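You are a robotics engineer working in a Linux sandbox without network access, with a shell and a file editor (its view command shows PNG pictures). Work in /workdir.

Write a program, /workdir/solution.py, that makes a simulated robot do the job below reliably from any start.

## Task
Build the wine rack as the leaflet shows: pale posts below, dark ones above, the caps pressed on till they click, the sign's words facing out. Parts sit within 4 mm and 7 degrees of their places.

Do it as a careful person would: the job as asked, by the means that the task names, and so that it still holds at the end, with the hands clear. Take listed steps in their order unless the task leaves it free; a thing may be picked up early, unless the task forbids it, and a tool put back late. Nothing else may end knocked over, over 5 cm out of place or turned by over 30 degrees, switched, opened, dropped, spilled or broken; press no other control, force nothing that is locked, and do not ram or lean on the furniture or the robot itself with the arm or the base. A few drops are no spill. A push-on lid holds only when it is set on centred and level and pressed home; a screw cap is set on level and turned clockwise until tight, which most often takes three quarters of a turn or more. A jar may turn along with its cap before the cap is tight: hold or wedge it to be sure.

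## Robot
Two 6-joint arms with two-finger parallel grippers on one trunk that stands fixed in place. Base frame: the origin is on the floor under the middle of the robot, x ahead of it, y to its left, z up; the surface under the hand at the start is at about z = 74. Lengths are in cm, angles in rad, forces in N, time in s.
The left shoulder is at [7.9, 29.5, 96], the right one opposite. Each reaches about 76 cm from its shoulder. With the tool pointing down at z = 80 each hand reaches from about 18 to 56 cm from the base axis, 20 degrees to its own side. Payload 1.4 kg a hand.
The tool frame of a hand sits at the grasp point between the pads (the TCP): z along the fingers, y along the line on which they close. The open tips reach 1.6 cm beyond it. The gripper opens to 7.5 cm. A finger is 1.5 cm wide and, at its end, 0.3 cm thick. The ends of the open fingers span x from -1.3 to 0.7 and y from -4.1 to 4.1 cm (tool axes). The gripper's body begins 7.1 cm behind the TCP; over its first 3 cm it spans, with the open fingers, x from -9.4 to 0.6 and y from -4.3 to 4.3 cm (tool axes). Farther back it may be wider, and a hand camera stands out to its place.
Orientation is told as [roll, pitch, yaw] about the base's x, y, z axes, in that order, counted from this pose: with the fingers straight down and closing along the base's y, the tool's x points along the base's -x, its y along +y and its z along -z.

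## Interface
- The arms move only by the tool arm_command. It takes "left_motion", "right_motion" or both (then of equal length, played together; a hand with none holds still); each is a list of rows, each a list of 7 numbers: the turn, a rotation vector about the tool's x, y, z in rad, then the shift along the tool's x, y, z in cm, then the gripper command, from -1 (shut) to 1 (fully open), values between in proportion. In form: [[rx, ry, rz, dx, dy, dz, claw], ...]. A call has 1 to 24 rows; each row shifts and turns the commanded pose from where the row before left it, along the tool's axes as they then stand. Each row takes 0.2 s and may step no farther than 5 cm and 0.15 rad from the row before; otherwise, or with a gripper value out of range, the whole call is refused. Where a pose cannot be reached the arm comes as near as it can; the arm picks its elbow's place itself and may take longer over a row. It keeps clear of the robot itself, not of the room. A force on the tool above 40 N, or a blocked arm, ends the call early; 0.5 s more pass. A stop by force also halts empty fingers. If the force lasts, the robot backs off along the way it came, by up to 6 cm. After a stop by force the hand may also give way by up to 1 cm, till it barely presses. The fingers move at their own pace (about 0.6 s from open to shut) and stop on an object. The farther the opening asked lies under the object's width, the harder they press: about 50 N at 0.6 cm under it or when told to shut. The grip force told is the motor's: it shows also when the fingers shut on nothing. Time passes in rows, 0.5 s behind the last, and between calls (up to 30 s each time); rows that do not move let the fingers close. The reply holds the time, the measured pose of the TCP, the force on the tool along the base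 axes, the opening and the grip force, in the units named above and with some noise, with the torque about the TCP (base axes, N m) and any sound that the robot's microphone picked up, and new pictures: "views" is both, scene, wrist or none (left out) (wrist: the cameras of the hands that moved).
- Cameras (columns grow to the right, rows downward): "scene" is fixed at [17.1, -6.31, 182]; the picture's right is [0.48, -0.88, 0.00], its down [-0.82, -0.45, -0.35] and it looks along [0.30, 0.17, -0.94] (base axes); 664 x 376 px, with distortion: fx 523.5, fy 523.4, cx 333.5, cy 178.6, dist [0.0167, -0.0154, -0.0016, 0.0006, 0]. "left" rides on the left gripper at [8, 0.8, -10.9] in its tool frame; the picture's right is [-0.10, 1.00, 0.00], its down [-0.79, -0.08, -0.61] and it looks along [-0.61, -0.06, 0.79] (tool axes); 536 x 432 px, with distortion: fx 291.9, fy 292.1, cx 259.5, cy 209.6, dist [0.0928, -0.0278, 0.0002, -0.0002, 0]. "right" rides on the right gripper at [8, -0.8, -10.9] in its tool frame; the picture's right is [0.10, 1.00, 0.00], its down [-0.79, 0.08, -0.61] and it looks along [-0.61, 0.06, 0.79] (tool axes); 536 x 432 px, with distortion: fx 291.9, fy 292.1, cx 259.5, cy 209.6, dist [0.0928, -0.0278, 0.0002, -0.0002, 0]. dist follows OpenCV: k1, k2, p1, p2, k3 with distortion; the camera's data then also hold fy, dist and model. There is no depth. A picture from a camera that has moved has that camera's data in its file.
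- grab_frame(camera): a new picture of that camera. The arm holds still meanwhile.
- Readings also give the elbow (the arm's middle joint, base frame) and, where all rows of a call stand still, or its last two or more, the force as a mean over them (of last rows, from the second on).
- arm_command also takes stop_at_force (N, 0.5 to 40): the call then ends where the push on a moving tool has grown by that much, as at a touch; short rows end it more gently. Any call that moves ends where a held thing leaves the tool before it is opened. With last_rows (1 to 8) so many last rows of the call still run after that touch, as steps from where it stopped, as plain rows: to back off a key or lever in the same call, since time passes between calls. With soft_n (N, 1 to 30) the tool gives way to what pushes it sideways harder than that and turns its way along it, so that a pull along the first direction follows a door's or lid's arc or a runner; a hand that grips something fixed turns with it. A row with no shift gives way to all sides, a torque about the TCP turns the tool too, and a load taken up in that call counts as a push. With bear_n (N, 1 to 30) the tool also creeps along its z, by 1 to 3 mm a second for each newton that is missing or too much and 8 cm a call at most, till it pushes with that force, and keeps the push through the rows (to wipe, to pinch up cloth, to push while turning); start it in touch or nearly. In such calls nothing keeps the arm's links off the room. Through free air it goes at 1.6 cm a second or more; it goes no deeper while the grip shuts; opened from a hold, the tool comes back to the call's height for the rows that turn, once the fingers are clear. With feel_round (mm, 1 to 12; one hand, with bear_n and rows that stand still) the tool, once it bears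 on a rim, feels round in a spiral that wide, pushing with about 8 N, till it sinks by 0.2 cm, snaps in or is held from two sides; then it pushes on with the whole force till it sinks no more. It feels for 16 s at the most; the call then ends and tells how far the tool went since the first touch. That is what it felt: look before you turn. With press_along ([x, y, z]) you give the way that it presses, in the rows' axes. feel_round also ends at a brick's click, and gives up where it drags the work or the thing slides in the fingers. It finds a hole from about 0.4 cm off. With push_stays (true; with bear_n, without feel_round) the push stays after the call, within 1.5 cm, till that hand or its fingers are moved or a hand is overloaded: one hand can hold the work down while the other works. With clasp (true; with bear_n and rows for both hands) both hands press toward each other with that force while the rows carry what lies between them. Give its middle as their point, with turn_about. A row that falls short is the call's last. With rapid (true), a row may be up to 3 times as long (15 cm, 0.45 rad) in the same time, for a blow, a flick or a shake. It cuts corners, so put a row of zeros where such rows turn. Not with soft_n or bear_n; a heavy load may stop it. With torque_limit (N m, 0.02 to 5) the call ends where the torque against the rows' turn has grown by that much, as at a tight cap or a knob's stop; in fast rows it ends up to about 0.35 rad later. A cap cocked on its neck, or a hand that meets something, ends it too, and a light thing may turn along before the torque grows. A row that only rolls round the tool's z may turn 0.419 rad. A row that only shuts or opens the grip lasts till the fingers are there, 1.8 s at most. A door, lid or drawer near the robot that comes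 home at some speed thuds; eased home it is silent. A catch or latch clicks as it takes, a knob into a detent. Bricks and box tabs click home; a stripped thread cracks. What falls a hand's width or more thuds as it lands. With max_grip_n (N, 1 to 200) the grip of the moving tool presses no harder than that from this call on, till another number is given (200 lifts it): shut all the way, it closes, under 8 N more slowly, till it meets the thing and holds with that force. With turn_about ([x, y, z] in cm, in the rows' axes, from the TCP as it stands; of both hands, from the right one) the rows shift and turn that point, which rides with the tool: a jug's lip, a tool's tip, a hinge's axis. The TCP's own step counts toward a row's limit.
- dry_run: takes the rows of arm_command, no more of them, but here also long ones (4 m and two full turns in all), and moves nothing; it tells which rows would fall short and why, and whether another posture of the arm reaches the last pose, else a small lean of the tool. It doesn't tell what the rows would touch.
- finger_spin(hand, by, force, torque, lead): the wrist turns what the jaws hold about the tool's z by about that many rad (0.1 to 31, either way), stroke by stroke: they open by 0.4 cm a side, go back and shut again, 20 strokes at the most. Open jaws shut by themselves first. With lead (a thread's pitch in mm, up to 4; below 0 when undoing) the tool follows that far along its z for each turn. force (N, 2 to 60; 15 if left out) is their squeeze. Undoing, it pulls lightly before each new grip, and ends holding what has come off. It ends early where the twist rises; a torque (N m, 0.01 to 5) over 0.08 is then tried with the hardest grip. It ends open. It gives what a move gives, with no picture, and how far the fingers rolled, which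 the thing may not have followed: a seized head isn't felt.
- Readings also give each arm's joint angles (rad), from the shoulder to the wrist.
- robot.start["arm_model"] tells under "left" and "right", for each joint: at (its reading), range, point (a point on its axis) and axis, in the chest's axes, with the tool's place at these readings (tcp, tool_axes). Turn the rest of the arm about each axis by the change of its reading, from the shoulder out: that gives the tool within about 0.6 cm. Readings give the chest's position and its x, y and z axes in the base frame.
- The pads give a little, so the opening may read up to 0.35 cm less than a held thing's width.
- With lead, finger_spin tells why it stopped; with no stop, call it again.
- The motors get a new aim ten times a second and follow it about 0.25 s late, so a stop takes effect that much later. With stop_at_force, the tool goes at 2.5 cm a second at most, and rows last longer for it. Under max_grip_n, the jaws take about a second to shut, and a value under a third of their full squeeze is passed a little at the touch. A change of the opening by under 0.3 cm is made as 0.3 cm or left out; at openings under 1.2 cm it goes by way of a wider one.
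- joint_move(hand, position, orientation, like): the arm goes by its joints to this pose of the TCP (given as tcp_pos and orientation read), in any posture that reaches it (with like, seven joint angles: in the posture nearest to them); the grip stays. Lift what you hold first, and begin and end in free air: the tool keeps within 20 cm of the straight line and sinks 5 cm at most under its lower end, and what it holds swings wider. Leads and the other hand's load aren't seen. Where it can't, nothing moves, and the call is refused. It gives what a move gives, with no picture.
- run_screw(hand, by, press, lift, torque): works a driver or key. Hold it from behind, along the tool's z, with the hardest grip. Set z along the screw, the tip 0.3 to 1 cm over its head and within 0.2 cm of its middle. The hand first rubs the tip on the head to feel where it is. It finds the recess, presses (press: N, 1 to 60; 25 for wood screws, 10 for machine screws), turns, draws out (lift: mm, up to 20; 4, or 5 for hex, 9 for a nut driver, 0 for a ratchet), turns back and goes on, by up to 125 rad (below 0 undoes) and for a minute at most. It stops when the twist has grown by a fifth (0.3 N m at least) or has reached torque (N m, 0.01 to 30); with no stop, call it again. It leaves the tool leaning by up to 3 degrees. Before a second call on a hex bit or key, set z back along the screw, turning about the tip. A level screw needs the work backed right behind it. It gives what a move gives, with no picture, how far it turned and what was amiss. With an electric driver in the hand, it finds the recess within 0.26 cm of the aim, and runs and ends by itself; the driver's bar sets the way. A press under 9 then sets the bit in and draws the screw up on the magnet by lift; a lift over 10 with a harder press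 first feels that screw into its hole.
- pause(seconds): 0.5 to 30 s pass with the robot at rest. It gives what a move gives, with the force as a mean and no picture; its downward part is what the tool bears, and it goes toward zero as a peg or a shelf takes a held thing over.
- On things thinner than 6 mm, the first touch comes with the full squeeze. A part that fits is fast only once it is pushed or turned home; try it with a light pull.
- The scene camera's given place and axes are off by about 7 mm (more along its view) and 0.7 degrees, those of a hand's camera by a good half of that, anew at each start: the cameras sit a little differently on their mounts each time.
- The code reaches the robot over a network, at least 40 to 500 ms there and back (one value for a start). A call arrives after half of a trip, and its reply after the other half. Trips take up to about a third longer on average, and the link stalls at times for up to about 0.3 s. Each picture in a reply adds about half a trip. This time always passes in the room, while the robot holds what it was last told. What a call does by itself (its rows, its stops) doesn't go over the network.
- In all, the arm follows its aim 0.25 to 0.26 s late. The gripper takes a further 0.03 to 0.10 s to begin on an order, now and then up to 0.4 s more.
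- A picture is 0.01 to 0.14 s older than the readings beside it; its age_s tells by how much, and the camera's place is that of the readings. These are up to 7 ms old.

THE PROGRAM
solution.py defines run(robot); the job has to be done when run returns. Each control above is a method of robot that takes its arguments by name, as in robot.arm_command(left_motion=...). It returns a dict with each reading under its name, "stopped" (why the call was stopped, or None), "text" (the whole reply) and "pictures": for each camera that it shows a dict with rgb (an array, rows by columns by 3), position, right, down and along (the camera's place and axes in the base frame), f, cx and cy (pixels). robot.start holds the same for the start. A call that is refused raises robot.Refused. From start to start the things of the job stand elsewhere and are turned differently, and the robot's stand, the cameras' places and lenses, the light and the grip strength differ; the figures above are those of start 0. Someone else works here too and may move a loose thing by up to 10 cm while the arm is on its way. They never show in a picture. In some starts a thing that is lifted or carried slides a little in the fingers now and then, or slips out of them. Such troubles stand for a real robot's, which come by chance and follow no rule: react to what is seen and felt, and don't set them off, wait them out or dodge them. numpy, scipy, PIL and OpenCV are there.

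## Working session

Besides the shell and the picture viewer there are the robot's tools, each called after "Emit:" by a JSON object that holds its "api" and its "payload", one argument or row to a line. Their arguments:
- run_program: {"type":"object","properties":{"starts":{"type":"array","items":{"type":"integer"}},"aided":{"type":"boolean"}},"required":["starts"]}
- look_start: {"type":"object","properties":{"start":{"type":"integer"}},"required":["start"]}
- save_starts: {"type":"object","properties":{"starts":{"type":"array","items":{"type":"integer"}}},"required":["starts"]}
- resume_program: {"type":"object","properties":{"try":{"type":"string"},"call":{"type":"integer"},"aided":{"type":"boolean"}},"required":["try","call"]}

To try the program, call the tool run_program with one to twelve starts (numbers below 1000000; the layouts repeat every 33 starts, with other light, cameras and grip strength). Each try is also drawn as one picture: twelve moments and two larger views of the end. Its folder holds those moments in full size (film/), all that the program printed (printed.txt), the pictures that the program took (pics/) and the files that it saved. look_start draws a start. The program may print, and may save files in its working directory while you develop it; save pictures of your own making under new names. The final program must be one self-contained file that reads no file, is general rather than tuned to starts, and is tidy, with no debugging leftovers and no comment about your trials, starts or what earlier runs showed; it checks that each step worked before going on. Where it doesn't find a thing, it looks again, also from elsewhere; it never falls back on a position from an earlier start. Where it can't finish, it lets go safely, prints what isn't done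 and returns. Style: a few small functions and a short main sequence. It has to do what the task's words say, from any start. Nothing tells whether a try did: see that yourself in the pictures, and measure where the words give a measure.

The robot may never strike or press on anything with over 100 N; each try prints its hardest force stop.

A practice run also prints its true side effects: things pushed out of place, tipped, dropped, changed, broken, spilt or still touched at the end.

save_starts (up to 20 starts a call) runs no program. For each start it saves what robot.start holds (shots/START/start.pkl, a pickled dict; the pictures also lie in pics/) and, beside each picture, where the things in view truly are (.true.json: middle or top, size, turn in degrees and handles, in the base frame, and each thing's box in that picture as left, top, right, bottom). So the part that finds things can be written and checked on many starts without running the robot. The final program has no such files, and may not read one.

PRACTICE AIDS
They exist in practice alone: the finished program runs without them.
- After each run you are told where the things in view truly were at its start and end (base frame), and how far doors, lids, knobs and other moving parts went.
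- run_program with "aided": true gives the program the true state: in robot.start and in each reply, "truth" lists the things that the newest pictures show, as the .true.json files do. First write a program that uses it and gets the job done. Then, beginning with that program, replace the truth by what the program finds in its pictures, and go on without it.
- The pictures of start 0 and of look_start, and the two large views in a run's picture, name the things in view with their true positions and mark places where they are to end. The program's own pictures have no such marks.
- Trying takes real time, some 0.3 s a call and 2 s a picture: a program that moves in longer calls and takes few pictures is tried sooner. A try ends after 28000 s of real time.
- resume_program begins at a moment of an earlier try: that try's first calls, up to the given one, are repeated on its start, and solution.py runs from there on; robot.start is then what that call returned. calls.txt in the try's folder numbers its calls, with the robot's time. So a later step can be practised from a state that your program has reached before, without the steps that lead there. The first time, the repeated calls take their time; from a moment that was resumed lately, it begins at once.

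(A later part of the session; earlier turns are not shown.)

```bash
cd /workdir && cat src/g_space.py src/h_rig.py src/i_survey.py
```

```text
# ---------------------------------------------------------------- keeping clear of things


def block(x, y, z, radius=0.0):
    """A box with these ranges and rounded edges: its pose, its half sizes without the rounding, the radius."""
    ranges = np.array([x, y, z], float)
    return shift(*ranges.mean(1)), np.ptp(ranges, axis=1) / 2 - radius, radius


def rod(radius, z, x=0.0, y=0.0):
    return block((x - radius, x + radius), (y - radius, y + radius), z, 0.7 * radius)


CORNERS = list(itertools.product((-SPAN, SPAN), ROWS))
SOLIDS = {"base": [block((-16, 16), (-9.85, 9.85), (0, BOARD)), block((-4, 4), (SLOT - 0.75, SLOT + 0.75), (0, RIM))]
          + [rod(0.4, (0, BOARD + DOWEL), x, y) for x, y in CORNERS],
          "rail": [block((-15.6, 15.6), (-1.1, 1.1), (0, RAIL))],
          "pale post": [rod(1.1, (0, POST)), rod(0.4, (POST, POST + DOWEL))],
          "dark post": [rod(1.1, (0, POST)), rod(0.4, (POST, POST + DOWEL))],
          "cap": [rod(1.1, (0, CAP))],
          "sign": [block((-3.5, 3.5), (-0.3, 0.3), (0, 4.2))],
          "stand": [block((-4.5, 4.5), (-2.05, 2.05), (0, 0.4)), block((-3.75, 3.75), (-0.9, 0.9), (0, 1.45))],
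          "mat": [block((-10.4, 10.4), (-9, 9), (0, MAT))]}
TRUNK = [block((-12, 15), (-42, 42), (60, 90)), block((-14, 3), (-12, 12), (60, 190))]
TOP = block((0, 200), (-200, 200), (0, TABLE))


def room(edges):
    """The table, the wall beside it and the space in which the leaflet leans."""
    front, right, _ = edges
    place, half, _ = block((0, 20), (right + 37, right + 93), (0, 32))
    leaflet = pose((front + 42, 0, TABLE), (0, 0.35, 0)) @ place, half, 0.0
    return [TOP, block((0, 200), (-200, right - 2), (0, 200)), leaflet]


def filling(kind):
    """Spheres (x, y, z, radius) that fill a part."""
    spheres = []
    for T, half, radius in SOLIDS[kind]:
        size = max(0.6, half.min() + radius)
        ends = np.maximum(half + radius - size, 0)
        for point in itertools.product(*(np.linspace(-e, e, int(e / size + 1.5)) for e in ends)):
            spheres.append((*apply(T, point), 1.15 * size))
    return np.array(spheres)


class Space:
    """What stands in the way of an arm."""

    def __init__(self, arm, fixed, parts, spheres=()):
        self.arm = arm
        self.solids = fixed + [(shift(*point), np.zeros(3), radius) for point, radius in spheres]
        self.solids += [(part.world() @ T, half, radius) for part in parts for T, half, radius in SOLIDS[part.kind]]

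    def gaps(self, points, radii=0.0):
        """For each set of spheres, the distance from every solid."""
        cloud, gaps = np.ascontiguousarray(points.reshape(-1, 3).T), []
        for T, half, radius in self.solids:
            over = np.abs(T[:3, :3].T @ cloud - (T[:3, 3] @ T[:3, :3])[:, None]) - half[:, None]
            gap = np.sqrt((np.maximum(over, 0) ** 2).sum(0)) + np.minimum(over.max(0), 0)
            gaps.append((gap.reshape(points.shape[:-1]) - radii).min(-1) - radius)
        return np.stack(gaps, -1)

    def body(self, q):
        """The spheres of the arm and of what it holds."""
        points, radii = self.arm.spheres(q, None if self.arm.load else self.arm.opening)
        load = self.arm.load
        if load is not None:
            spheres = filling(load.kind)
            held = apply(self.arm.true_chain(q)[0] @ load.parent.T @ load.T, spheres[:, :3])
            points, radii = np.concatenate([points, held], -2), np.r_[radii, spheres[:, 3]]
        return points, radii

    def route(self, goal, margin=2.5, count=120):
        """Joint angles through which the arm gets to the goal; near its ends the way may be as tight as they are."""
        arm, rng = self.arm, np.random.default_rng(count)
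        ends = np.array([arm.q, goal])
        end_points, end_gaps = self.body(ends)[0], self.gaps(*self.body(ends))

        def free(q):
            points, radii = self.body(q)
            away = norm(points[:, None] - end_points).max(-1)
            needed = np.minimum(margin, (end_gaps - 0.25 + 0.12 * away[..., None]).min(1))
            return (self.gaps(points, radii) > needed).all(1) & (np.isfinite(arm.strain(q)) | (away.min(1) < 10))

        def passable(a, b):
            sweep = norm(np.diff(self.body(np.linspace(a, b, 5))[0], axis=0)).max(1).sum()
            return free(np.linspace(a, b, int(sweep / 1.5) + 3)).all()
        if passable(*ends):
            return [goal]
        T = arm.true_chain(ends)[0]
        lifts = [shift(0, 0, up) @ T @ shift(z=-back) for up in (0, 4, 9, 15, 22) for back in (0, 5, 10)]
        nodes = [arm.solve(np.array(lifts[1:]), ends)[0].reshape(-1, 6), [arm.parked]]
        for spread in (0.15, 0.3, 0.6):
            along = rng.uniform(-0.25, 1.25, (count, 1)).clip(0, 1)
            nodes.append(arm.q + along * (goal - arm.q) + rng.normal(0, spread, (count, 6)))
        nodes = np.vstack(nodes)
        nodes = np.vstack([ends, nodes[free(nodes)]])
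        costs, passed = norm((nodes[:, None] - nodes) * [1, 1, 0.8, 0.6, 0.5, 0.4]) ** 1.15 + 0.1, set()
        for _ in range(3 * count):
            total, before = dijkstra(costs, indices=1, return_predecessors=True)
            if not np.isfinite(total[0]):
                break
            way = [0]
            while way[-1] != 1:
                way.append(before[way[-1]])
            for a, b in zip(way, way[1:]):
                if (a, b) not in passed and not passable(nodes[a], nodes[b]):
                    costs[a, b] = costs[b, a] = np.inf
                    break
                passed.add((a, b))
            else:
                return list(nodes[way[1:]])
        if margin > 1.3:
            return self.route(goal, margin - 0.7, 2 * count)
        raise Trouble(f"the {arm.side} arm finds no free way")
# ---------------------------------------------------------------- moving and looking


class Rig:
    """The robot with all that is known of it and of the table."""

    def __init__(self, robot):
        self.robot, self.scene = robot, Scene()
        self.arms = [Arm(side, robot.start) for side in ("left", "right")]
        for arm in self.arms:
            self.scene.doubt(arm, ARM_DOUBT)
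            self.scene.doubt(arm.camera, [0.3] * 3 + [0.006] * 3)
        self.fixed = [block((15, 200), (-200, 200), (0, TABLE + 15))]  # till the table has been seen
        self.edges, self.base, self.missing, self.steps = None, Part("base", np.eye(4)), [], []
        self.reply, self.sounds, self.seen, self.posts, self.stuck = robot.start, "", [], {}, []

    def other(self, arm):
        return self.arms[arm is self.arms[0]]

    def space(self, arm):
        """All that is in an arm's way now, with room for the parts that got lost."""
        other = self.other(arm)
        parts = [part for part in self.scene.parts if part is not arm.load]
        unknown = [rod(11, (0, TABLE + part.shape.points[:, 2].max()), *part.T[:2, 3]) for part in self.missing if part.T[0, 3]]
        return Space(arm, TRUNK + self.fixed + unknown, parts, other.coarse(other.q))

    def workspace(self, arm, without=None, parts=None):
        """What is in an arm's way while it works on a part, the other arm being parked."""
        other = self.other(arm)
        parts = [part for part in parts or self.scene.parts if part not in (arm.load, without)]
        return Space(arm, TRUNK + self.fixed[:2], parts, other.coarse(other.parked)[::2])

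    def take(self, reply):
        self.reply = reply
        for arm in self.arms:
            before = arm.q
            arm.read(reply)
            if np.abs(arm.q - before).max() > 5e-4:
                self.scene.drift(arm, norm(arm.q - before))

    def play(self, paths, rest=1, **options):
        """Leads arms through lists of joint angles, and lets them rest for some rows."""
        plans = {arm: arm.rows(path) for arm, path in paths.items()}
        count, self.sounds = max(len(rows) for rows, _ in plans.values()) + rest, ""
        motions = {arm.side + "_motion": (rows + [[0.0] * 6 + rows[-1][6:]] * count)[:count]
                   for arm, (rows, _) in plans.items()}
        for first in range(0, count, 24):
            try:
                reply = self.robot.arm_command(**{hand: rows[first:first + 24] for hand, rows in motions.items()}, **options)
            except self.robot.Refused as refusal:
                for arm in paths:
                    arm.aim = arm.q
                raise Trouble(refusal)
            self.take(reply)
            self.sounds += " ".join(line for line in reply["text"].splitlines() if line.startswith("heard"))
            short = "out of reach" in reply["text"] and "a pose was out of reach"
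            for arm, path in paths.items():
                arm.aim = arm.q if reply["stopped"] or short else path[-1]
            if reply["stopped"] or short:
                raise Trouble(reply["stopped"] or short)
        return reply

    def move(self, arm, q, opening=None):
        """Goes to these joint angles around all that is in the way; the fingers open first or close last."""
        arm.opening = max(arm.opening, opening or 0.0)
        way = self.space(arm).route(q)
        log("move", arm.side, len(way), arm.true_chain(q)[0][:3, 3])  # dev
        self.play({arm: arm.led([stop for stop in way for _ in range(2)])})
        miss = twist(inv(arm.world()) @ arm.true_chain(q)[0])
        if norm(miss[:3]) > 3 or norm(miss[3:]) > 0.12:
            arm.aim = arm.q
            raise Trouble(f"the {arm.side} arm did not get where it was sent")
        if opening is not None and opening < arm.opening:
            self.set_fingers(opening, arm)

    def follow(self, arm, path, learn=0.0):
        """Goes through joint angles close by; in free air it can learn how far the joints trail."""
        self.play({arm: arm.led(path)})
        arm.bias = np.clip(arm.bias + learn * (path[-1] - arm.q), -0.03, 0.03)
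        log("   ", arm.side[0], len(path), "miss", arm.world()[:3, 3] - arm.true_chain(path[-1])[0][:3, 3], np.degrees(arm.q - path[-1]), arm.sense.astype(int), np.degrees(arm.bias) if learn else arm.force)  # dev

    def glide(self, arm, *poses, pace=1.2, learn=0.0):
        """Takes the tool straight from pose to pose."""
        path = []
        for start, end in zip((arm.world(), *poses), poses):
            step = twist(inv(start) @ end)
            count = int(max(norm(step[:3]) / pace, norm(step[3:]) / 0.06)) + 1
            path += [start @ pose(*np.split(step * (i + 1) / count, 2)) for i in range(count)]
        self.follow(arm, arm.reach(path), learn)

    def hover(self, arm, T, points, within):
        """Comes down to a pose till these points of its load are in place, all joints sliding as they will below it."""
        for learn in (1.0, 0.7, 0.5, 0.5):
            back, q = arm.reach([shift(z=0.5) @ T, T])
            back -= 0.6 * FRICTION * np.sign(q - back + 3e-4 * arm.sense)
            self.follow(arm, [back, back, (back + q) / 2, q], learn)
            if norm((apply(arm.world() @ inv(T), points) - points) * [1, 1, 0.2]).max() < within:
                break

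    def press(self, arm, force):
        """Pushes straight down for a moment."""
        lead = arm.yielding(arm.q, [0, 0, -force])
        self.play({arm: [arm.aim + part * lead for part in (0.4, 0.7, 1, 1, 1, 1, 0.6, 0.3, 0)]})

    def withdraw(self, arm, up=0.0, back=0.0):
        """Takes the tool up and back along its fingers, as far as it reaches with ease."""
        steps = [shift(z=t * up) @ arm.world() @ shift(z=-t * back) for t in np.linspace(0, 1, int(max(up, back) / 1.3) + 2)[1:]]
        q, reached = arm.solve(np.array(steps), arm.q)
        path = list(q[np.logical_and.accumulate(reached & np.isfinite(arm.strain(q)))])
        if path:
            self.follow(arm, path)

    def relax(self, *arms):
        """Takes the strain out of the joints."""
        self.play({arm: [arm.q + arm.bias] for arm in arms}, rest=0)

    def set_fingers(self, opening, *arms):
        for arm in arms:
            arm.opening = opening
        self.play({arm: [arm.aim] for arm in arms}, rest=1)

    def shoot(self, *arms):
        """A reply with the pictures of these hands."""
        return self.play({arm: [arm.aim] for arm in arms}, rest=0, views="wrist")

    def views(self, reply):
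        return [View(arm, reply, self.other(arm)) for arm in self.arms if arm.side in reply["pictures"]]

    def look(self, *arms, ignore=()):
        """Takes pictures and fits the estimate to them."""
        self.seen = self.views(self.shoot(*arms))
        tally = self.scene.fit(self.seen, ignore)
        snap(self, tally)  # dev
        return tally
# ---------------------------------------------------------------- taking stock

KIT = {"mat": 1, "rail": 6, "pale post": 4, "dark post": 4, "cap": 4, "stand": 1, "sign": 1}
# Where the left and the right hand look from: x, y, z, yaw and lean in degrees.
TOUR = [((34, 20, 98, -15, 5), (27, -28, 98, 10, -10)), ((38, 16, 98, -60, 15), (40, -32, 98, 0, 20)),
        ((29, 32, 99, -30, -8), (44, -28, 98, 50, 5)), ((30, 46, 98, 0, -5), (28, -6, 98, 15, -8)),
        ((40, 46, 98, 0, 20), (38, -2, 98, 60, 15)), ((42, 38, 98, 75, 10), (40, -14, 98, -45, 10))]


def share(tally, part):
    """How much of a part's outline was seen where it should be."""
    expected, hits = tally.get(part, (0, 0))
    return hits / (expected + 4)


def is_seen(tally, part):
    return share(tally, part) > (0.25 if part.kind == "sign" else 0.42)


def fit_each(rig, views):
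    """Fits earlier pictures one by one, each with the arms as they then stood."""
    now, tally = rig.reply, {}
    for view in views:
        rig.take(view.reply)
        for part, counts in rig.scene.fit([view]).items():
            tally[part] = tally.get(part, 0) + counts
    rig.take(now)
    return tally


def set_down(rig, part, T, doubt):
    """Enters a part as standing loose at this pose."""
    part.parent, part.T = None, T
    rig.scene.doubt(part, doubt * RESTING)
    if part not in rig.scene.parts:
        rig.scene.parts.append(part)


def mislay(rig, part):
    """Enters a part as lost, with the place where it last was."""
    part.parent, part.T = None, part.world()
    rig.scene.parts.remove(part)
    rig.missing.append(part)


def ground(rig, T):
    """The pose raised onto the mat, if it is over it."""
    mats = [part for part in rig.scene.parts if part.kind == "mat" and footprint(T[:2, 3], part.T, LOOKS["mat"][2:]) > 0]
    return shift(z=TABLE + MAT * len(mats) - T[2, 3]) @ T


def fit_base(rig, views):
    """Fits the pictures in which the base matches best first, so that a doubtful one cannot mislead the estimate."""
    waiting = list(views)
    for needed in (0.85, 0.75, 0.6):
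        for view in list(waiting):
            before = rig.scene.snapshot()
            expected, hits = fit_each(rig, [view]).get(rig.base, (0, 0))
            if hits > needed * (expected + 10):
                waiting.remove(view)
            else:
                rig.scene.restore(before)
    return share(fit_each(rig, views), rig.base)


def find_base(rig, views):
    """Finds the base, which way round it lies, and by it the first estimate of the arms' errors."""
    scene, T = rig.scene, next(candidates(views, "base", [], (0, -99, 99)))[1]
    set_down(rig, rig.base, T, 2.0)
    before, trials = scene.snapshot(), []
    for turn in (0, np.pi):
        scene.restore(before)
        rig.base.T = T @ flat(0, 0, 0, turn)
        trials.append((fit_base(rig, views), scene.snapshot()))
    best, state = max(trials, key=lambda trial: trial[0])
    log("base", [round(t[0], 2) for t in trials])  # dev
    scene.restore(state)
    scene.cov *= 4
    fit_each(rig, views)
    return best > 0.5


def places(rig, views, kind, refused):
    """Poses at which a part of this kind may stand, the likeliest first."""
    for seat in (seat for seat in sum(rig.steps, []) if seat.kind == kind and not seat.part and not refused):
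        if any(norm(part.T[:2, 3] - seat.pose()[:2, 3]) < 1.5 and part.T[2, 3] < seat.pose()[2, 3] + 9 for part in rig.missing):
            yield seat.pose()
    if kind == "sign":
        for stand in (part for part in rig.scene.parts if part.kind == "stand" and not refused):
            yield stand.T @ flat(0, 0, 0.4, np.pi * (stand.T[0, 1] < 0))
    taken = [part for part in rig.scene.parts if part.kind not in ("mat", "stand") and part.parent is None]
    for score, T in candidates(views, kind, taken + refused, rig.edges):
        if score < 0.22:
            return
        yield T if kind == "mat" else ground(rig, T @ flat(0, 0, 0, np.pi * (T[0, 1] < 0)))


def find_missing(rig, views):
    """Looks in these pictures for the parts whose places are not known: first for all at once, then one by one."""
    refused = {kind: [] for kind in KIT}
    for attempt in range(7):
        tried = []
        for kind in KIT:
            wanted = [part for part in rig.missing if part.kind == kind][:1 if attempt else None]
            for part, T in zip(wanted, places(rig, views, kind, refused[kind])):
                set_down(rig, part, T, 0.5)
                rig.scene.loosen(part, [1.5 * (kind == "rail"), 0, 0, 0, 0, 0])
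                tried.append(part)
        tally = fit_each(rig, views) if tried else {}
        log("found", [(p.kind, p.T[:2, 3].round(0).tolist(), round(share(tally, p), 2)) for p in tried])  # dev
        for part in tried:
            if is_seen(tally, part):
                rig.missing.remove(part)
            else:
                rig.scene.parts.remove(part)
                refused[part.kind] += [Part(part.kind, part.T)] if attempt else []


def tour(rig):
    replies = []
    rig.set_fingers(0.0, *rig.arms)
    for stop in TOUR:
        for arm, (x, y, z, yaw, lean) in zip(rig.arms, stop):
            rig.move(arm, arm.solve(pointing((x, y, z), *np.radians([yaw, lean])))[0])
        replies.append(rig.shoot(*rig.arms))
    return replies


def take_stock(rig, replies):
    views = []
    for arm in rig.arms:
        pictures = [reply["pictures"][arm.side] for reply in replies]
        arm.camera.balance(pictures)
        rig.scene.measure_mount(arm.camera, arm.camera.fingertip(pictures))
    for reply in replies:
        rig.take(reply)
        views += rig.views(reply)
    if not find_base(rig, views):
        raise Trouble("the base is not to be seen")
    rig.edges = table_edges(views)
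    rig.fixed = room(rig.edges)
    rig.missing = [Part(kind, np.eye(4)) for kind, count in KIT.items() for _ in range(count)]
    find_missing(rig, views)
```

```bash
cd /workdir && cat src/j_plan.py src/k_skills.py
```

```text
# ---------------------------------------------------------------- choosing grasps and viewpoints

BACK = 4.5  # from how far back the fingers come in


def grasp(x, height, depth, lean, yaw=0.0):
    """The tool's pose on a part, the pads meeting it so far beyond the TCP."""
    return pointing((x, 0, height), yaw, np.radians(lean)) @ shift(z=-depth)


class Handling:
    """How a kind of part is held: its width, its grasps with their costs, its symmetry, and how deep it goes on."""

    def __init__(self, width, grasps, symmetry, depth, rolls=(0,)):
        self.width, self.opening, self.depth = width, width + 1.6, depth
        self.grasps, self.costs = (np.array(column) for column in zip(*grasps))
        self.turns = np.array([flat(0, 0, 0, 2 * np.pi * i / symmetry) for i in range(symmetry)])
        tilts = [pose((0, 0, 1.4 + 1.6 * abs(np.sin(a))), (a, 0, 0)) @ shift(z=-1.4) for a in np.radians(rolls)]
        self.ways = np.array([turn @ tilt for turn in self.turns for tilt in tilts])
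        self.way_costs = np.tile(np.abs(rolls) / 6, symmetry)


POSTS = Handling(2.2, [(grasp(0, 5.6, 0, lean), abs(lean - 30) / 40) for lean in (-25, 15, 30, 40, 50, 58)], 18, DOWEL - RAIL)
HANDLING = {
    "dowel": Handling(0.8, [(grasp(0, BOARD + 2.1, 0, lean), abs(lean - 20) / 40) for lean in (0, 20, 35, 48)], 18, 0),
    "pale post": POSTS, "dark post": POSTS,
    "cap": Handling(2.2, [(grasp(0, 1.45, 0.8, lean), abs(lean) / 40) for lean in (-22, 0, 15, 28, 38, 45)], 18, DOWEL - RAIL),
    "rail": Handling(2.2, [(grasp(x, 2.0, 0.3, lean), (x != LANDS[0]) + abs(lean - 15) / 40)
                           for x in (0, *LANDS) for lean in (0, 15, 28, 40)], 2, DOWEL, (0, 8, -8, 16, -16, 24, -24, 32, -32)),
    "sign": Handling(0.6, [(grasp(x, 3.1, 0.3, lean, yaw), abs(x) / 4 + abs(lean - 15) / 40)
                           for x in (-1.6, 0, 1.6) for lean in (-15, 0, 15, 28, 38) for yaw in (0, np.pi)], 1, RIM - BOARD)}


def stances(space, kind, poses, rise, grasps=None):
    """For each grasp and each pose of a part: what it costs to come in, hold it and raise it, and the joint angles."""
    arm, handling = space.arm, HANDLING[kind]
    T = poses @ (handling.grasps if grasps is None else grasps)[:, None]
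    q, reached = arm.solve(T)
    costs, held = np.full(reached.shape, np.inf), q[reached]
    if reached.any():
        T = T[reached]
        near, fits = arm.solve(np.array([T, shift(z=rise) @ T, T @ shift(z=-BACK)]), held)
        gaps = space.gaps(*arm.spheres(near, handling.opening))
        fits &= gaps.min(-1) > 0.1
        costs[reached] = np.where(fits, arm.strain(near) + 2 * np.exp(-gaps.clip(0) / 0.8).sum(-1), np.inf).max(0)
    return costs, q


class Grips:
    """For each arm and grasp, the best way to hold a part at one place."""

    def __init__(self, rig, part, T, picking, among=None):
        handling = HANDLING[part.kind]
        self.ways = handling.ways if picking else handling.turns
        found = [stances(rig.workspace(arm, part, among), part.kind, T @ self.ways, 3.5 if picking else handling.depth + 1.2)
                 for arm in rig.arms]
        costs, self.angles = (np.array(column) for column in zip(*found))
        costs = costs + (handling.way_costs if picking else 0) + handling.costs[:, None] / 2
        self.cost, self.best = costs.min(-1), costs.argmin(-1)

    def of(self, choice):
        """The turn of the part's frame and the joint angles for one arm and grasp."""
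        return self.ways[self.best[choice]], self.angles[choice][self.best[choice]]


def free_spots(rig, part, reserved=()):
    """Poses on the table at which a part would stand well clear of all else."""
    if part.kind == "sign":
        return [stand.T @ flat(0, 0, 0.4, yaw) for stand in rig.scene.parts if stand.kind == "stand" for yaw in (0, np.pi)]
    front, right, left = rig.edges
    yaws = np.radians([90, 60, 120, 0]) if part.kind == "rail" else [0.0]
    spots = np.array([flat(x, y, TABLE, yaw) for x in np.arange(front + 3.5, 56, 3.5) for y in np.arange(-45, 56, 4) for yaw in yaws])
    spheres = filling(part.kind)
    points = apply(spots, spheres[:, :3])
    others = [other for other in rig.scene.parts if other is not part] + list(reserved)
    clear = Space(None, rig.fixed[1:], others).gaps(points, spheres[:, 3]).min(-1) > 2.5
    clear &= Space(None, [], [rig.base, *reserved]).gaps(points, spheres[:, 3]).min(-1) > (2.5 if part.kind == "rail" else 5.5)
    inside = (points[..., 0] > front + 3) & (points[..., 1] > right + 5) & (points[..., 1] < left - 3)
    return list(spots[clear & inside.all(1)])


def thinned(spots, toward, count):
    """The spots nearest to a place that are not right beside each other."""
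    kept = []
    for spot in sorted(spots, key=lambda T: norm(T[:2, 3] - toward)):
        if all(norm(spot[:2, 3] - T[:2, 3]) + 8 * abs(wrap(heading(spot) - heading(T))) > 5 for T in kept):
            kept.append(spot)
    return kept[:count]


def viewpoint(rig, arm, points, across=None, unlike=()):
    """Joint angles from which an arm's camera sees these points, if asked at a right angle to a direction."""
    other, middle = rig.other(arm), points.mean(0)
    options = np.array(list(itertools.product(np.radians(np.arange(-150, 151, 15)), np.radians([12, 25, 37, 50, 68]),
                                              (22, 29, 36, 44), (-0.4, 0, 0.4))))
    T = np.array([flat(*middle, yaw) @ pose(turn=(0, up, 0)) @ shift(-far) @ pose(turn=(0, -up, 0)) @
                  pointing((0, 0, 0), aside, 1.27 - up) @ shift(*-arm.camera.T[:3, 3]) for yaw, up, far, aside in options])
    q, reached = arm.solve(T)
    reached &= np.isfinite(arm.strain(q))
    q, options, eyes = q[reached], options[reached], T[reached] @ arm.camera.T
    spheres, load = arm.spheres(q, 0.0), [other.load] if other.load else []
    clear = Space(arm, TRUNK, []).gaps(*spheres).min(-1) > 1.5
    clear &= Space(arm, rig.fixed, rig.scene.parts).gaps(*spheres).min(-1) > 3.5
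    room = Space(arm, [], load, other.coarse(other.q)).gaps(*spheres).min(-1)
    x, y = np.moveaxis(arm.camera.project(eyes, points)[0] - arm.camera.centre, -1, 0)
    shown = (np.abs(x) < 235) & (y > -185) & (y < np.clip(np.abs(x) - 90, -50, 100))
    rays = eyes[:, None, :3, 3] - points
    rays = points[:, None] + rays[:, :, None] * np.linspace(4.5 / norm(rays), 0.9, 16, axis=-1)[..., None]
    sight = Space(arm, [], rig.scene.parts, other.coarse(other.q))
    shown &= sight.gaps(rays).min(-1) > 0.3
    costs = 6 * (~shown).mean(1) + np.abs(x.mean(1)) / 200 + options[:, 2] / 12 + arm.strain(q) + 0.4 * norm(q - arm.q)
    costs += 1.5 * np.maximum(0, 9 - room)
    clear &= room > 3
    if across is not None:
        costs += 2.5 * np.abs(np.cos(options[:, 0] - across)) + 2 * np.abs(options[:, 1] - 0.65)
    for T in unlike:
        costs += 5 * np.exp(-norm(unit(eyes[:, :3, 3] - middle) - unit(T[:3, 3] - middle)) / 0.5)
    if not clear.any():
        return arm.parked
    best = np.where(clear, costs, np.inf).argmin()
    log("viewpoint", arm.side, np.degrees(options[best, :2]), options[best, 2], shown[best])  # dev
    return q[best]
# ---------------------------------------------------------------- picking up and setting down

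IN_HAND = np.array([0.25, 0.02, 0.25, 0.006, 0.04, 0.006])  # doubt about a held part, in the tool's axes
SEATED = np.array([0.05, 0.05, 0.03, 0.003, 0.003, 0.003])


class Seat:
    """Where a part belongs: on one or two of the corners' dowels at a level, or in the slot."""

    def __init__(self, rig, kind, corners=(), level=0):
        self.rig, self.kind, self.corners, self.level = rig, kind, corners, level
        self.part, self.wanted, self.clicked = None, None, False

    def posts(self):
        return [self.rig.posts.get((corner, self.level - 1)) for corner in self.corners]

    def local(self):
        if not self.corners:
            return shift(0, SLOT, BOARD)
        feet = np.array([apply(post.T, (0, 0, POST)) if post else (*corner, BOARD + self.level * (RAIL + POST))
                         for corner, post in zip(self.corners, self.posts())])
        if self.kind != "rail":
            return shift(*feet[0]) @ shift(z=RAIL)
        return flat(*feet.mean(0), np.arctan2(*(feet[1] - feet[0])[1::-1]))

    def pose(self):
        return self.rig.base.world() @ self.local()

    def holds(self, part):
        """Whether a part is down in this seat."""
        miss = min((offsets(part, self, self.pose() @ turn) for turn in HANDLING[self.kind].turns), key=lambda m: norm(m).max())
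        upright = part.world()[2, 2] > 0.99
        return upright and norm(miss[:, :2]).max() < 0.65 and np.abs(miss[:, 2]).max() < 0.42

    def receive(self, part):
        """Enters a part as sitting here."""
        turn = min(HANDLING[self.kind].turns, key=lambda turn: abs(wrap(heading(self.pose() @ turn) - heading(part.world()))))
        part.parent, part.T, self.part = self.rig.base, self.local() @ turn, part
        self.rig.scene.doubt(part, SEATED)
        for post in self.posts():
            (post or self.rig.base).under.append(part)
        if "post" in self.kind:
            self.rig.posts[self.corners[0], self.level] = part

    def marks(self):
        """The points of the part, in its own frame, that have to meet the seat."""
        half = {"rail": SPAN, "sign": 3.5}.get(self.kind, 0.0)
        return np.array([(-half, 0, 0), (half, 0, 0)])

    def entry(self, end):
        """The part's poses, from its seat, right over it, just caught, and on the way in."""
        depth = HANDLING[self.kind].depth
        if self.kind != "sign":
            return [shift(z=depth + 0.4), shift(z=depth - 1.35)]
        # the slot has no lead-in: one corner goes first, and then along the slot to its end
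        return [shift(end * x, 0, depth + z) @ pose(turn=(0, end * tilt, 0)) @ shift(-end * 3.5)
                for x, z, tilt in ((2.7, 0.35, 0.17), (2.7, -1.05, 0.17), (4.0, -0.65, 0.17), (4.0, -0.7, 0))]


class Spot:
    """A place on the table."""

    def __init__(self, T):
        self.T = T

    def pose(self):
        return self.T


def park(rig, arm):
    rig.move(arm, arm.parked, 0.0)


def make_room(rig, arm, postures):
    """Parks the other arm if it is near any of these postures."""
    other = rig.other(arm)
    if Space(arm, [], [], other.coarse(other.q)).gaps(*arm.spheres(postures)).min() < 7:
        park(rig, other)


def check(rig, part, tally):
    if not is_seen(tally, part):
        mislay(rig, part)
        raise Trouble(f"the {part.kind} is not where it was")


def close_in(rig, arm, part, hold):
    """Takes a close look at a part and brings the open fingers to this pose on it."""
    for _ in range(3):
        rig.scene.loosen(part, 0.3 * RESTING)
        check(rig, part, rig.look(arm))
        T = part.world() @ hold
        if norm(twist(inv(T) @ arm.world())[:2]) < 1.3:
            break
        rig.glide(arm, T @ shift(z=-BACK), learn=0.7)
    rig.glide(arm, T @ shift(z=-BACK + 0.5), T @ shift(z=-BACK + 1.3), learn=0.9)
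    rig.glide(arm, T)


def pick(rig, arm, part, way, G, q):
    handling = HANDLING[part.kind]
    rig.move(arm, arm.solve(part.world() @ way @ G @ shift(z=-BACK), q)[0], handling.opening)
    close_in(rig, arm, part, way @ G)
    rig.set_fingers(0.0, arm)
    log("gripped", part.kind, arm.gap, twist(inv(part.world() @ way @ G) @ arm.world()))  # dev
    if abs(arm.gap - handling.width + 0.1) > 0.35:
        mislay(rig, part)
        raise Trouble(f"the grip on the {part.kind} failed")
    arm.load, arm.grip.T, part.parent, part.T = part, np.eye(4), arm.grip, inv(G)
    rig.scene.doubt(arm.grip, IN_HAND)
    rig.scene.doubt(part, np.zeros(6))
    rig.glide(arm, shift(z=3.5) @ arm.world(), learn=0.7)


def tool_at(arm, T):
    """The tool's pose that holds its load at this pose."""
    return T @ inv(arm.grip.T @ arm.load.T)


def offsets(part, seat, T):
    """By how much the part's marks miss those of a part at this pose."""
    return apply(part.world(), seat.marks()) - apply(T, seat.marks())


def let_go(rig, arm):
    rig.set_fingers(HANDLING[arm.load.kind].opening, arm)
    arm.load = None
    rig.withdraw(arm, back=6.5)


def catch(rig, arm, seat, turn):
    """Lines the load up over its seat by the pictures of both hands, and tries till it goes a little way on."""
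    part = arm.load
    over, caught, *onward = min(map(seat.entry, (-1, 1)), key=lambda entry: stances(
        rig.workspace(arm), part.kind, seat.pose() @ np.array(entry) @ turn, 1, inv(part.T)[None])[0].max())

    def hover(aside, within):
        T = seat.pose() @ aside @ over @ turn
        rig.hover(arm, tool_at(arm, T), apply(T, seat.marks()), within)
    hover(shift(z=0.5), 1.0)
    for attempt in range(10):
        aside = flat(0, 0, 0, 2.4 * attempt) @ shift(0.07 * np.sqrt(max(0, attempt - 1))) @ flat(0, 0, 0, -2.4 * attempt)
        for _ in range(3 if attempt % 3 == 0 else 1):
            before = offsets(part, seat, seat.pose() @ turn)
            if attempt % 3 == 0:
                rig.scene.loosen(arm.grip, 0.4 * IN_HAND)
                tally = rig.look(*rig.arms)
                log("look: change", offsets(part, seat, seat.pose() @ turn) - before, "share", share(tally, part), "grip", twist(arm.grip.T))  # dev
            change = np.abs(offsets(part, seat, seat.pose() @ turn) - before).max()
            hover(aside, 0.07)
            if change < 0.12:
                break
        T = seat.pose() @ aside @ caught @ turn
        log("hover", offsets(part, seat, T))  # dev
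        rig.glide(arm, tool_at(arm, T), pace=0.4)
        rig.scene.drift(arm, 0.3)
        log("PROBE", part.kind, attempt, offsets(part, seat, T), twist(aside)[:2])  # dev
        if offsets(part, seat, T)[:, 2].max() < 0.5 * (over[2, 3] - caught[2, 3]) - 0.15:
            return rig.glide(arm, *(tool_at(arm, seat.pose() @ step @ turn) for step in onward + [shift(z=-0.1)]), pace=0.6)
    raise Trouble(f"the {part.kind} does not go on")


def put_on(rig, arm, seat, turn, q):
    part, depth = arm.load, HANDLING[arm.load.kind].depth
    for post in seat.posts():
        (post or rig.base).under.append(part)
    over, reached = arm.solve(np.array([tool_at(arm, shift(z=depth + z) @ seat.pose() @ turn) for z in (2.2, 1.7, 1.2)]), q)
    rig.move(arm, over[np.argmax(reached & np.isfinite(arm.strain(over)) | [False, False, True])])
    watcher = rig.other(arm)
    rig.move(watcher, viewpoint(rig, watcher, apply(shift(z=depth) @ seat.pose(), seat.marks()), heading(arm.world())), 0.0)
    for attempt in range(3):
        catch(rig, arm, seat, turn)
        log("down", offsets(part, seat, seat.pose() @ turn), arm.force)  # dev
        for force in (18, 25, 33) if part.kind == "cap" else (3,):
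            rig.press(arm, force)
            log("push", force, offsets(part, seat, seat.pose() @ turn), arm.force, rig.sounds)  # dev
            if "snap" in rig.sounds or "click" in rig.sounds:
                seat.clicked = True
                break
        rig.scene.loosen(arm.grip, IN_HAND)
        rig.scene.drift(arm, 1.0)
        tally = rig.look(*rig.arms)
        miss = offsets(part, seat, seat.pose() @ turn)
        log("SEATED?", miss, "share", share(tally, part), "grip", twist(arm.grip.T))  # dev
        if seat.clicked or seat.holds(part) and part.kind != "cap":
            seat.receive(part)
            return let_go(rig, arm)
        rig.withdraw(arm, up=max(0.5, depth + 0.8 - miss[:, 2].min()))
    raise Trouble(f"the {part.kind} does not go on")


def put_down(rig, arm, spot, turn, q):
    part, T = arm.load, spot.T @ turn
    rig.move(arm, arm.solve(tool_at(arm, shift(z=3) @ T), q)[0])
    rig.look(arm)
    rig.hover(arm, tool_at(arm, shift(z=0.8) @ T), T[None, :3, 3], 0.3)
    rig.glide(arm, tool_at(arm, shift(z=-0.3) @ T), pace=0.5)
    set_down(rig, part, flat(*part.world()[:2, 3], T[2, 3], heading(part.world())), 0.4)
    let_go(rig, arm)
    check(rig, part, rig.look(arm))


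def carry(rig, part, goal, taking, leaving):
    """Takes a part to a seat or a spot with the best arm and grasp."""
    costs = taking.cost + leaving.cost
    choice = np.unravel_index(costs.argmin(), costs.shape)
    arm, handling = rig.arms[choice[0]], HANDLING[part.kind]
    G, (way, q_take), (turn, q_leave) = handling.grasps[choice[1]], taking.of(choice), leaving.of(choice)
    log("CARRY", part.kind, part.world()[:3, 3], "to", goal.pose()[:3, 3], arm.side, "grasp", choice[1], "way", taking.best[choice], "cost", taking.cost[choice], leaving.cost[choice])  # dev
    make_room(rig, arm, np.linspace(q_take, q_leave, 7))
    pick(rig, arm, part, way, G, q_take)
    (put_on if isinstance(goal, Seat) else put_down)(rig, arm, goal, turn, q_leave)


def loose(rig, kind):
    return [part for part in rig.scene.parts if part.kind == kind and part.parent is None]


def stage(rig, part, spots, onward=None, among=None):
    """Carries a part to the best of the first few spots from which it can later be taken on, if there is one."""
    taking, options = Grips(rig, part, part.T, True), []
    for T in spots if np.isfinite(taking.cost).any() else []:
        now = Grips(rig, part, T, False)
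        later = Grips(rig, part, T, False, among) if among else now
        cost = (taking.cost + now.cost).min() + (later.cost + (onward or later).cost).min()
        options += [(cost, T, now)] if np.isfinite(cost) else []
        if len(options) == 4:
            break
    if options:
        _, T, now = min(options, key=lambda option: option[0])
        carry(rig, part, Spot(T), taking, now)
    return bool(options)


def bring(rig, seat):
    """Brings a part to its seat, or else to a spot from which it can be brought there."""
    parts = sorted(loose(rig, seat.kind), key=lambda part: part.T[0, 3])[:1 if seat.kind == "rail" else 4]
    if not parts:
        raise Trouble(f"no {seat.kind} is to be seen")
    for part in filter(seat.holds, loose(rig, seat.kind) if seat.kind != "cap" else []):
        return seat.receive(part)
    takings = {part: Grips(rig, part, part.T, True) for part in parts}
    leaving = Grips(rig, parts[0], seat.pose(), False)
    part = min(parts, key=lambda part: (takings[part].cost + leaving.cost).min() + 5 * (part is not seat.wanted))
    if np.isfinite(takings[part].cost + leaving.cost).any():
        return carry(rig, part, seat, takings[part], leaving)
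    part = min(parts, key=lambda part: takings[part].cost.min())
    if not stage(rig, part, thinned(free_spots(rig, part), (32, (part.T[1, 3] + seat.pose()[1, 3]) / 2), 30), leaving):
        raise Trouble(f"there is no way to bring the {part.kind} to its seat")
```

```bash
cd /workdir && cat src/l_arrange.py src/m_recover.py src/z_main.py dev/wrap.py
```

```text
# ---------------------------------------------------------------- sliding the base into reach

RIM_POINTS = np.array([(x, y, 1) for x in np.linspace(-16, 16, 17) for y in np.linspace(-9.85, 9.85, 11)
                       if abs(x) == 16 or abs(y) == 9.85])


def slide(start, end, count):
    """Poses on the straight way from one pose on the table to another."""
    step, turn = end[:3, 3] - start[:3, 3], wrap(heading(end) - heading(start))
    return np.array([shift(*t * step) @ start @ flat(0, 0, 0, t * turn) for t in np.linspace(0, 1, count)])


def in_the_way(rig, goals):
    """For each goal of the base, the things that it would meet on its way there."""
    others = [part for part in rig.scene.parts if part is not rig.base and part.parent is None]
    swept = np.array([apply(slide(rig.base.T, goal, 7), RIM_POINTS) for goal in goals])
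    gaps = np.array([Space(None, [], [part]).gaps(swept).min(-1) for part in others])
    met = (gaps < np.minimum(gaps[..., :1] - 0.1, 2.2)).any(-1)
    return [list(itertools.compress(others, column)) for column in met.T]


def fetching_costs(rig, kind):
    """For each arm and grasp, what it costs to get a part of this kind into the hand, if need be by way of the table."""
    parts = sorted(loose(rig, kind), key=lambda part: part.T[0, 3])[:3]
    direct = np.min([Grips(rig, part, part.T, True).cost for part in parts] or [np.zeros((2, 1))], 0)
    return HANDLING[kind].costs / 2 + np.minimum(direct - direct.min(), {"sign": 8, "rail": 4}.get(kind, 0.5))


def best_place(rig):
    """The pose of the base at which all seats are well in reach, for the least shifting of things."""
    front, T = rig.edges[0], rig.base.T
    goals = [flat(x, y, T[2, 3], heading(T) + turn) for x in np.arange(30, 47, 2) for y in np.arange(-12, 16, 3)
             for turn in np.radians([0, -12, 12, -25, 25, -40, 40])]
    goals = np.array([T] + [goal for goal in goals if apply(goal, RIM_POINTS)[:, 0].min() > front - 1])
    costs = np.array([sum(np.inf if part in rig.stuck else {"cap": 1.5, "rail": 5}.get(part.kind, np.inf) for part in met)
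                      for met in in_the_way(rig, goals)])
    costs[1:] += 2 + norm(apply(goals[1:], RIM_POINTS) - apply(T, RIM_POINTS)).max(1) / 6
    costs += np.maximum(0, 23 - apply(goals, RIM_POINTS)[..., 0].min(1)) / 2
    seats = sorted(sum(rig.steps, []), key=lambda seat: (len(seat.corners) == 1, -seat.level if seat.corners else -1.5))
    fetching = {kind: fetching_costs(rig, kind) for kind in {seat.kind for seat in seats}}
    for i, seat in enumerate(seats):
        kept = np.argsort(costs)[:min(np.isfinite(costs).sum(), max(16, 600 >> i))]
        goals, costs, handling = goals[kept], costs[kept], HANDLING[seat.kind]
        if not len(goals):
            raise Trouble("there is no room to build the rack in")
        poses = (goals[:, None] @ seat.local() @ handling.turns[::1 + (len(handling.turns) > 2)]).reshape(-1, 4, 4)
        options = [stances(Space(arm, TRUNK + rig.fixed, []), seat.kind, poses, handling.depth + rise)[0] + extra[:, None] + tight
                   for arm, extra in zip(rig.arms, fetching[seat.kind]) for rise, tight in ((2.8, 0), (1.6, 1.5))[:1 + (seat.level == 2)]]
        costs += 2 * np.min(options, (0, 1)).reshape(len(goals), -1).min(1)
    log("BASE", T[:2, 3], np.degrees(heading(T)), "to", goals[costs.argmin()][:2, 3], np.degrees(heading(goals[costs.argmin()])), costs.min())  # dev
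    return goals[costs.argmin()]


def dowel_holds(rig, way):
    """For each arm the tool's pose on the base, and its joint angles, to take the base by two dowels along a way."""
    handling, choices = HANDLING["dowel"], []
    holds = np.array([shift(*corner) @ turn for corner in CORNERS for turn in handling.turns])
    for arm in rig.arms:
        costs, q = stances(rig.workspace(arm), "dowel", way[0] @ holds, 1)
        costs += stances(rig.workspace(arm, rig.base), "dowel", way[-1] @ holds, 1)[0] + handling.costs[:, None]
        costs += np.abs(apply(way[0], holds[:, :3, 3])[:, 1] - arm.pivots[0, 1]) / 30
        order = np.argsort(costs, None)[:np.isfinite(costs).sum()]
        choices.append([(costs[g, h], holds[h] @ handling.grasps[g], q[g, h]) for g, h in zip(*np.unravel_index(order, costs.shape))])
    left, right = rig.arms
    for ours, theirs in sorted(itertools.product(*choices), key=lambda pair: pair[0][0] + pair[1][0]):
        (_, hold, q), (_, other_hold, other_q) = ours, theirs
        if norm(hold[:2, 3] - other_hold[:2, 3]) > 20 and Space(left, [], [], right.coarse(other_q)).gaps(*left.spheres(q)).min() > 4:
            return [(left, hold, q), (right, other_hold, other_q)]
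    raise Trouble("the base cannot be taken by both hands")


def drag(rig, goal):
    """Pinches two dowels and slides the base toward a pose."""
    base = rig.base
    holds = dowel_holds(rig, [base.T, goal])
    make_room(rig, rig.arms[0], np.linspace(rig.arms[0].q, holds[0][2], 5))
    for arm, hold, q in holds:
        rig.move(arm, arm.solve(base.T @ hold @ shift(z=-BACK), q)[0], HANDLING["dowel"].opening + 1)
    for arm, hold, _ in holds:
        close_in(rig, arm, base, hold)
    rig.set_fingers(0.0, *rig.arms)
    log("pinched", [arm.gap for arm in rig.arms])  # dev
    if min(arm.gap for arm in rig.arms) < 0.4:
        raise Trouble("a hand missed its dowel")
    aim, start = goal, base.T
    for _ in range(4):
        way = slide(start, aim, int(norm(apply(aim, RIM_POINTS) - apply(start, RIM_POINTS)).max() / 1.0) + 2)[1:]
        rig.play({arm: arm.led(arm.reach(way @ hold)) for arm, hold, _ in holds}, rest=2)
        (a, b), (u, v) = np.swapaxes([(arm.world()[:3, 3], hold[:3, 3]) for arm, hold, _ in holds], 0, 1)
        yaw = np.arctan2(*(b - a)[1::-1]) - np.arctan2(*(v - u)[1::-1])
        base.T = flat(*(a + b)[:2] / 2, base.T[2, 3], yaw) @ shift(*-(u + v)[:2] / 2)
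        log("dragged", base.T[:2, 3], np.degrees(heading(base.T)), [(arm.force, arm.gap) for arm in rig.arms])  # dev
        if norm(apply(goal, RIM_POINTS) - apply(base.T, RIM_POINTS)).max() < 1:
            break
        start, aim = aim, aim @ inv(base.T) @ goal
    rig.relax(*rig.arms)
    rig.set_fingers(HANDLING["dowel"].opening + 1, *rig.arms)
    set_down(rig, base, base.T, 0.7)
    for arm in rig.arms:
        rig.withdraw(arm, back=6)
    check(rig, base, rig.look(*rig.arms))


def finished(rig, T):
    """The parts of the rack up to its top rails, with the base at this pose."""
    return [Part("base", T)] + [Part(seat.kind, T @ seat.local()) for seat in sum(rig.steps[:-1], [])]


def arrange(rig):
    """Clears the base's way and slides it to where the whole rack can be reached."""
    goal = best_place(rig)
    way = [Part("base", T) for T in slide(rig.base.T, goal, 4)]
    for part in in_the_way(rig, [goal])[0]:
        spots = thinned(free_spots(rig, part, way), (30, part.T[1, 3]), 30)
        if not stage(rig, part, spots, among=rig.scene.parts + finished(rig, goal)):
            rig.stuck.append(part)
            raise Trouble(f"a {part.kind} cannot be taken out of the way")
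    for _ in range(3):
        if norm(apply(goal, RIM_POINTS) - apply(rig.base.T, RIM_POINTS)).max() > 1.6:
            drag(rig, goal)


def deal_caps(rig):
    """Gives each corner its cap, and brings out those that the finished rack would keep from the hand that needs them."""
    caps, seats, rack = loose(rig, "cap"), rig.steps[-1], finished(rig, rig.base.T)
    if not caps:
        return
    takings = [Grips(rig, cap, cap.T, True, rack) for cap in caps]
    leavings = [Grips(rig, caps[0], seat.pose(), False, rack) for seat in seats]
    costs = np.array([[min((taking.cost + leaving.cost).min(), 20) for leaving in leavings] for taking in takings])
    for i, j in zip(*linear_sum_assignment(costs)):
        seats[j].wanted = caps[i]
        if costs[i, j] > 6:
            spots = thinned(free_spots(rig, caps[i]), (30, rig.arms[leavings[j].cost.min(1).argmin()].pivots[0, 1] / 1.5), 30)
            stage(rig, caps[i], spots, leavings[j], rack + loose(rig, "cap"))
# ---------------------------------------------------------------- getting over trouble


def search(rig):
    """Looks for the missing parts from two sides, around where they last were and then all over the table."""
    front, right, _ = rig.edges
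    around = [part.T[:2, 3] for part in rig.missing if part.T[0, 3]]
    for x, y in around + [(front + dx, right + dy) for dy in (14, 36, 62, 90) for dx in (10, 30)]:
        if not rig.missing:
            return
        points = np.array([(x + dx, y + dy, TABLE + 2) for dx in (-9, 0, 9) for dy in (-9, 0, 9)])
        arm, views = min(rig.arms, key=lambda arm: abs(arm.pivots[0, 1] - y)), []
        park(rig, rig.other(arm))
        for _ in range(3):
            rig.move(arm, viewpoint(rig, arm, points, unlike=[view.T for view in views]), 0.0)
            rig.look(arm)
            views += rig.seen
            if len(views) > 1:
                find_missing(rig, views)
            if not rig.missing:
                return


def set_aside(rig, arm):
    """Puts what a hand holds on a free spot."""
    part, space = arm.load, rig.workspace(arm)
    spots = np.array(thinned(free_spots(rig, part), (34, arm.pivots[0, 1] / 2), 40))
    turns = HANDLING[part.kind].turns
    costs, q = stances(space, part.kind, (spots[:, None] @ turns).reshape(-1, 4, 4), 3, inv(part.T)[None])
    if not np.isfinite(costs.min()):
        raise Trouble(f"there is no room to put the {part.kind} down")
    best = costs[0].argmin()
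    make_room(rig, arm, np.linspace(arm.q, q[0, best], 7))
    put_down(rig, arm, Spot(spots[best // len(turns)]), turns[best % len(turns)], q[0, best])


def free_hands(rig):
    """Empties both hands and draws them back from the parts."""
    rig.relax(*rig.arms)
    for arm in rig.arms:
        part = arm.load
        for below in rig.scene.parts:
            below.under = [other for other in below.under if other is not part]
        if part and arm.gap < 0.3:
            arm.load = None
            mislay(rig, part)
        elif part:
            if rig.space(arm).gaps(*rig.space(arm).body(arm.q)).min() < 0.1:
                rig.withdraw(arm, up=HANDLING[part.kind].depth + 1)
            set_aside(rig, arm)
        elif arm.gap > arm.opening + 0.3 or rig.workspace(arm).gaps(*arm.spheres(arm.q)).min() < 1:
            rig.set_fingers(min(7.5, max(arm.opening, arm.gap + 1.6)), arm)
            rig.withdraw(arm, back=6.5)


def persist(rig, step, *things):
    """Does a step; after trouble it frees the hands, finds what got lost and does the step anew."""
    for attempt in range(5):
        try:
            if attempt:
                free_hands(rig)
                search(rig)
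            return step(rig, *things)
        except Trouble as trouble:
            log("TROUBLE", trouble)  # dev
            last = trouble
    raise last
# ---------------------------------------------------------------- the job


def leaflet(rig):
    """The seats in the leaflet's order, step by step."""
    steps = [[Seat(rig, "sign")]]
    for level, kind in enumerate(("pale post", "dark post", "cap")):
        steps.append([Seat(rig, "rail", ((-SPAN, y), (SPAN, y)), level) for y in ROWS])
        steps.append([Seat(rig, kind, (corner,), level) for corner in CORNERS])
    return steps


def build(rig):
    if not rig.steps:
        take_stock(rig, tour(rig))
        rig.steps = leaflet(rig)
        persist(rig, search)
        persist(rig, arrange)
    for step in rig.steps:
        if step[0].kind == "rail":
            persist(rig, deal_caps)
        for seat in sorted(step, key=lambda seat: -norm(seat.pose()[:2, 3] - (6, -20))):
            for _ in range(3):
                if seat.part is None:
                    checkpoint(rig)  # dev
                    persist(rig, bring, seat)
    for arm in rig.arms:
        park(rig, arm)
    rig.look(*rig.arms)  # dev


def run(robot):
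    robot = Recorder(robot)  # dev
    rig = Rig(robot)
    rig = resumed(RESUME) if RESUME else rig  # dev
    try:
        build(rig)
    except Trouble as trouble:
        print("Not done:", trouble)
# ---------------------------------------------------------------- development only
import pickle as _pickle, time as _time, traceback as _tb


class Recorder:
    def __init__(s, robot):
        s.robot, s.start, s.Refused, s.n, s.truth = robot, robot.start, robot.Refused, 0, {}
        s.out = open("log.pkl", "wb")
        s.save("start", {}, robot.start)

    def save(s, name, kw, reply):
        d = {k: v for k, v in reply.items() if k != "pictures"}
        d["pics"] = {}
        for c, p in (reply.get("pictures") or {}).items():
            f = f"my{s.n:03d}_{c}.png"
            cv2.imwrite(f, p["rgb"][..., ::-1])
            d["pics"][c] = {**{k: v for k, v in p.items() if k != "rgb"}, "file": f}
        s.last = reply
        _pickle.dump((s.n, name, kw, d), s.out)
        s.out.flush()
        s.n += 1

    def __getattr__(s, name):
        def call(**kw):
            reply = getattr(s.robot, name)(**kw)
            s.save(name, kw, reply)
            return reply
        return call


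np.set_printoptions(precision=2, suppress=True, linewidth=200)
_REC = []
_old_init = Recorder.__init__
def _init(s, robot):
    _old_init(s, robot); _REC.append(s)
Recorder.__init__ = _init


def log(*a):
    def f(x):
        return f"{x:.2f}" if isinstance(x, float) else str(x).replace("\n", "").replace("np.float64", "")
    with open("mylog.txt", "a") as o:
        o.write((f"[{_REC[0].n - 1} {_REC[0].last['time']:.0f}s] " if _REC else "") + " ".join(map(f, a)) + "\n")


def snap(rig, tally):
    n = _REC[0].n - 1
    for v in rig.seen:
        im = np.clip(v.rgb[..., ::-1] * 1.25, 0, 255).astype(np.uint8)
        e = getattr(v, "edges", None)
        if e is not None:
            for q, d, g in zip(e.place()[0], e.misses()[0], e.good):
                cv2.circle(im, tuple(np.round(q).astype(int).tolist()), 1, (255, 0, 0) if not g else (0, 255, 0) if abs(d) < 1.5 else (0, 0, 255), -1)
        cv2.imwrite(f"fit{n:03d}_{v.camera.parent.side}.jpg", im)
    with open("est.pkl", "ab") as o:
        _pickle.dump((n, [(p.kind, p.world(), "loose" if p.parent is None else "seated" if p.parent is rig.base else "held", tally.get(p)) for p in rig.scene.parts],
                      [(a.errors.copy(), a.camera.T.copy(), a.bias.copy()) for a in rig.arms]), o)


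class _Pickler(_pickle.Pickler):
    def persistent_id(s, obj):
        if isinstance(obj, Recorder): return ("robot", "")
        if isinstance(obj, type) and globals().get(obj.__name__) is obj and obj.__module__ == __name__: return ("class", obj.__name__)
        if isinstance(obj, Shape): return ("shape", next(k for k, v in SHAPES.items() if v is obj))


class _Unpickler(_pickle.Unpickler):
    def persistent_load(s, pid):
        return _REC[0] if pid[0] == "robot" else globals()[pid[1]] if pid[0] == "class" else SHAPES[pid[1]]


def checkpoint(rig):
    keep = rig.seen, rig.reply
    rig.seen, rig.reply = [], {k: v for k, v in rig.reply.items() if k != "pictures"}
    with open(f"state{_REC[0].n - 1:04d}.pkl", "wb") as o:
        _Pickler(o).dump(rig)
    rig.seen, rig.reply = keep
    log("checkpoint")


def resumed(path):
    rig = _Unpickler(open(path, "rb")).load()
    _REC[0].n = int(path[-8:-4]) + 1
    return rig


def guarded(f):
    def run(robot):
        try:
            f(robot)
        except Exception:
            log(_tb.format_exc().replace("\n", " | "))
            print("CRASH", _tb.format_exc().splitlines()[-1])
    return run
```

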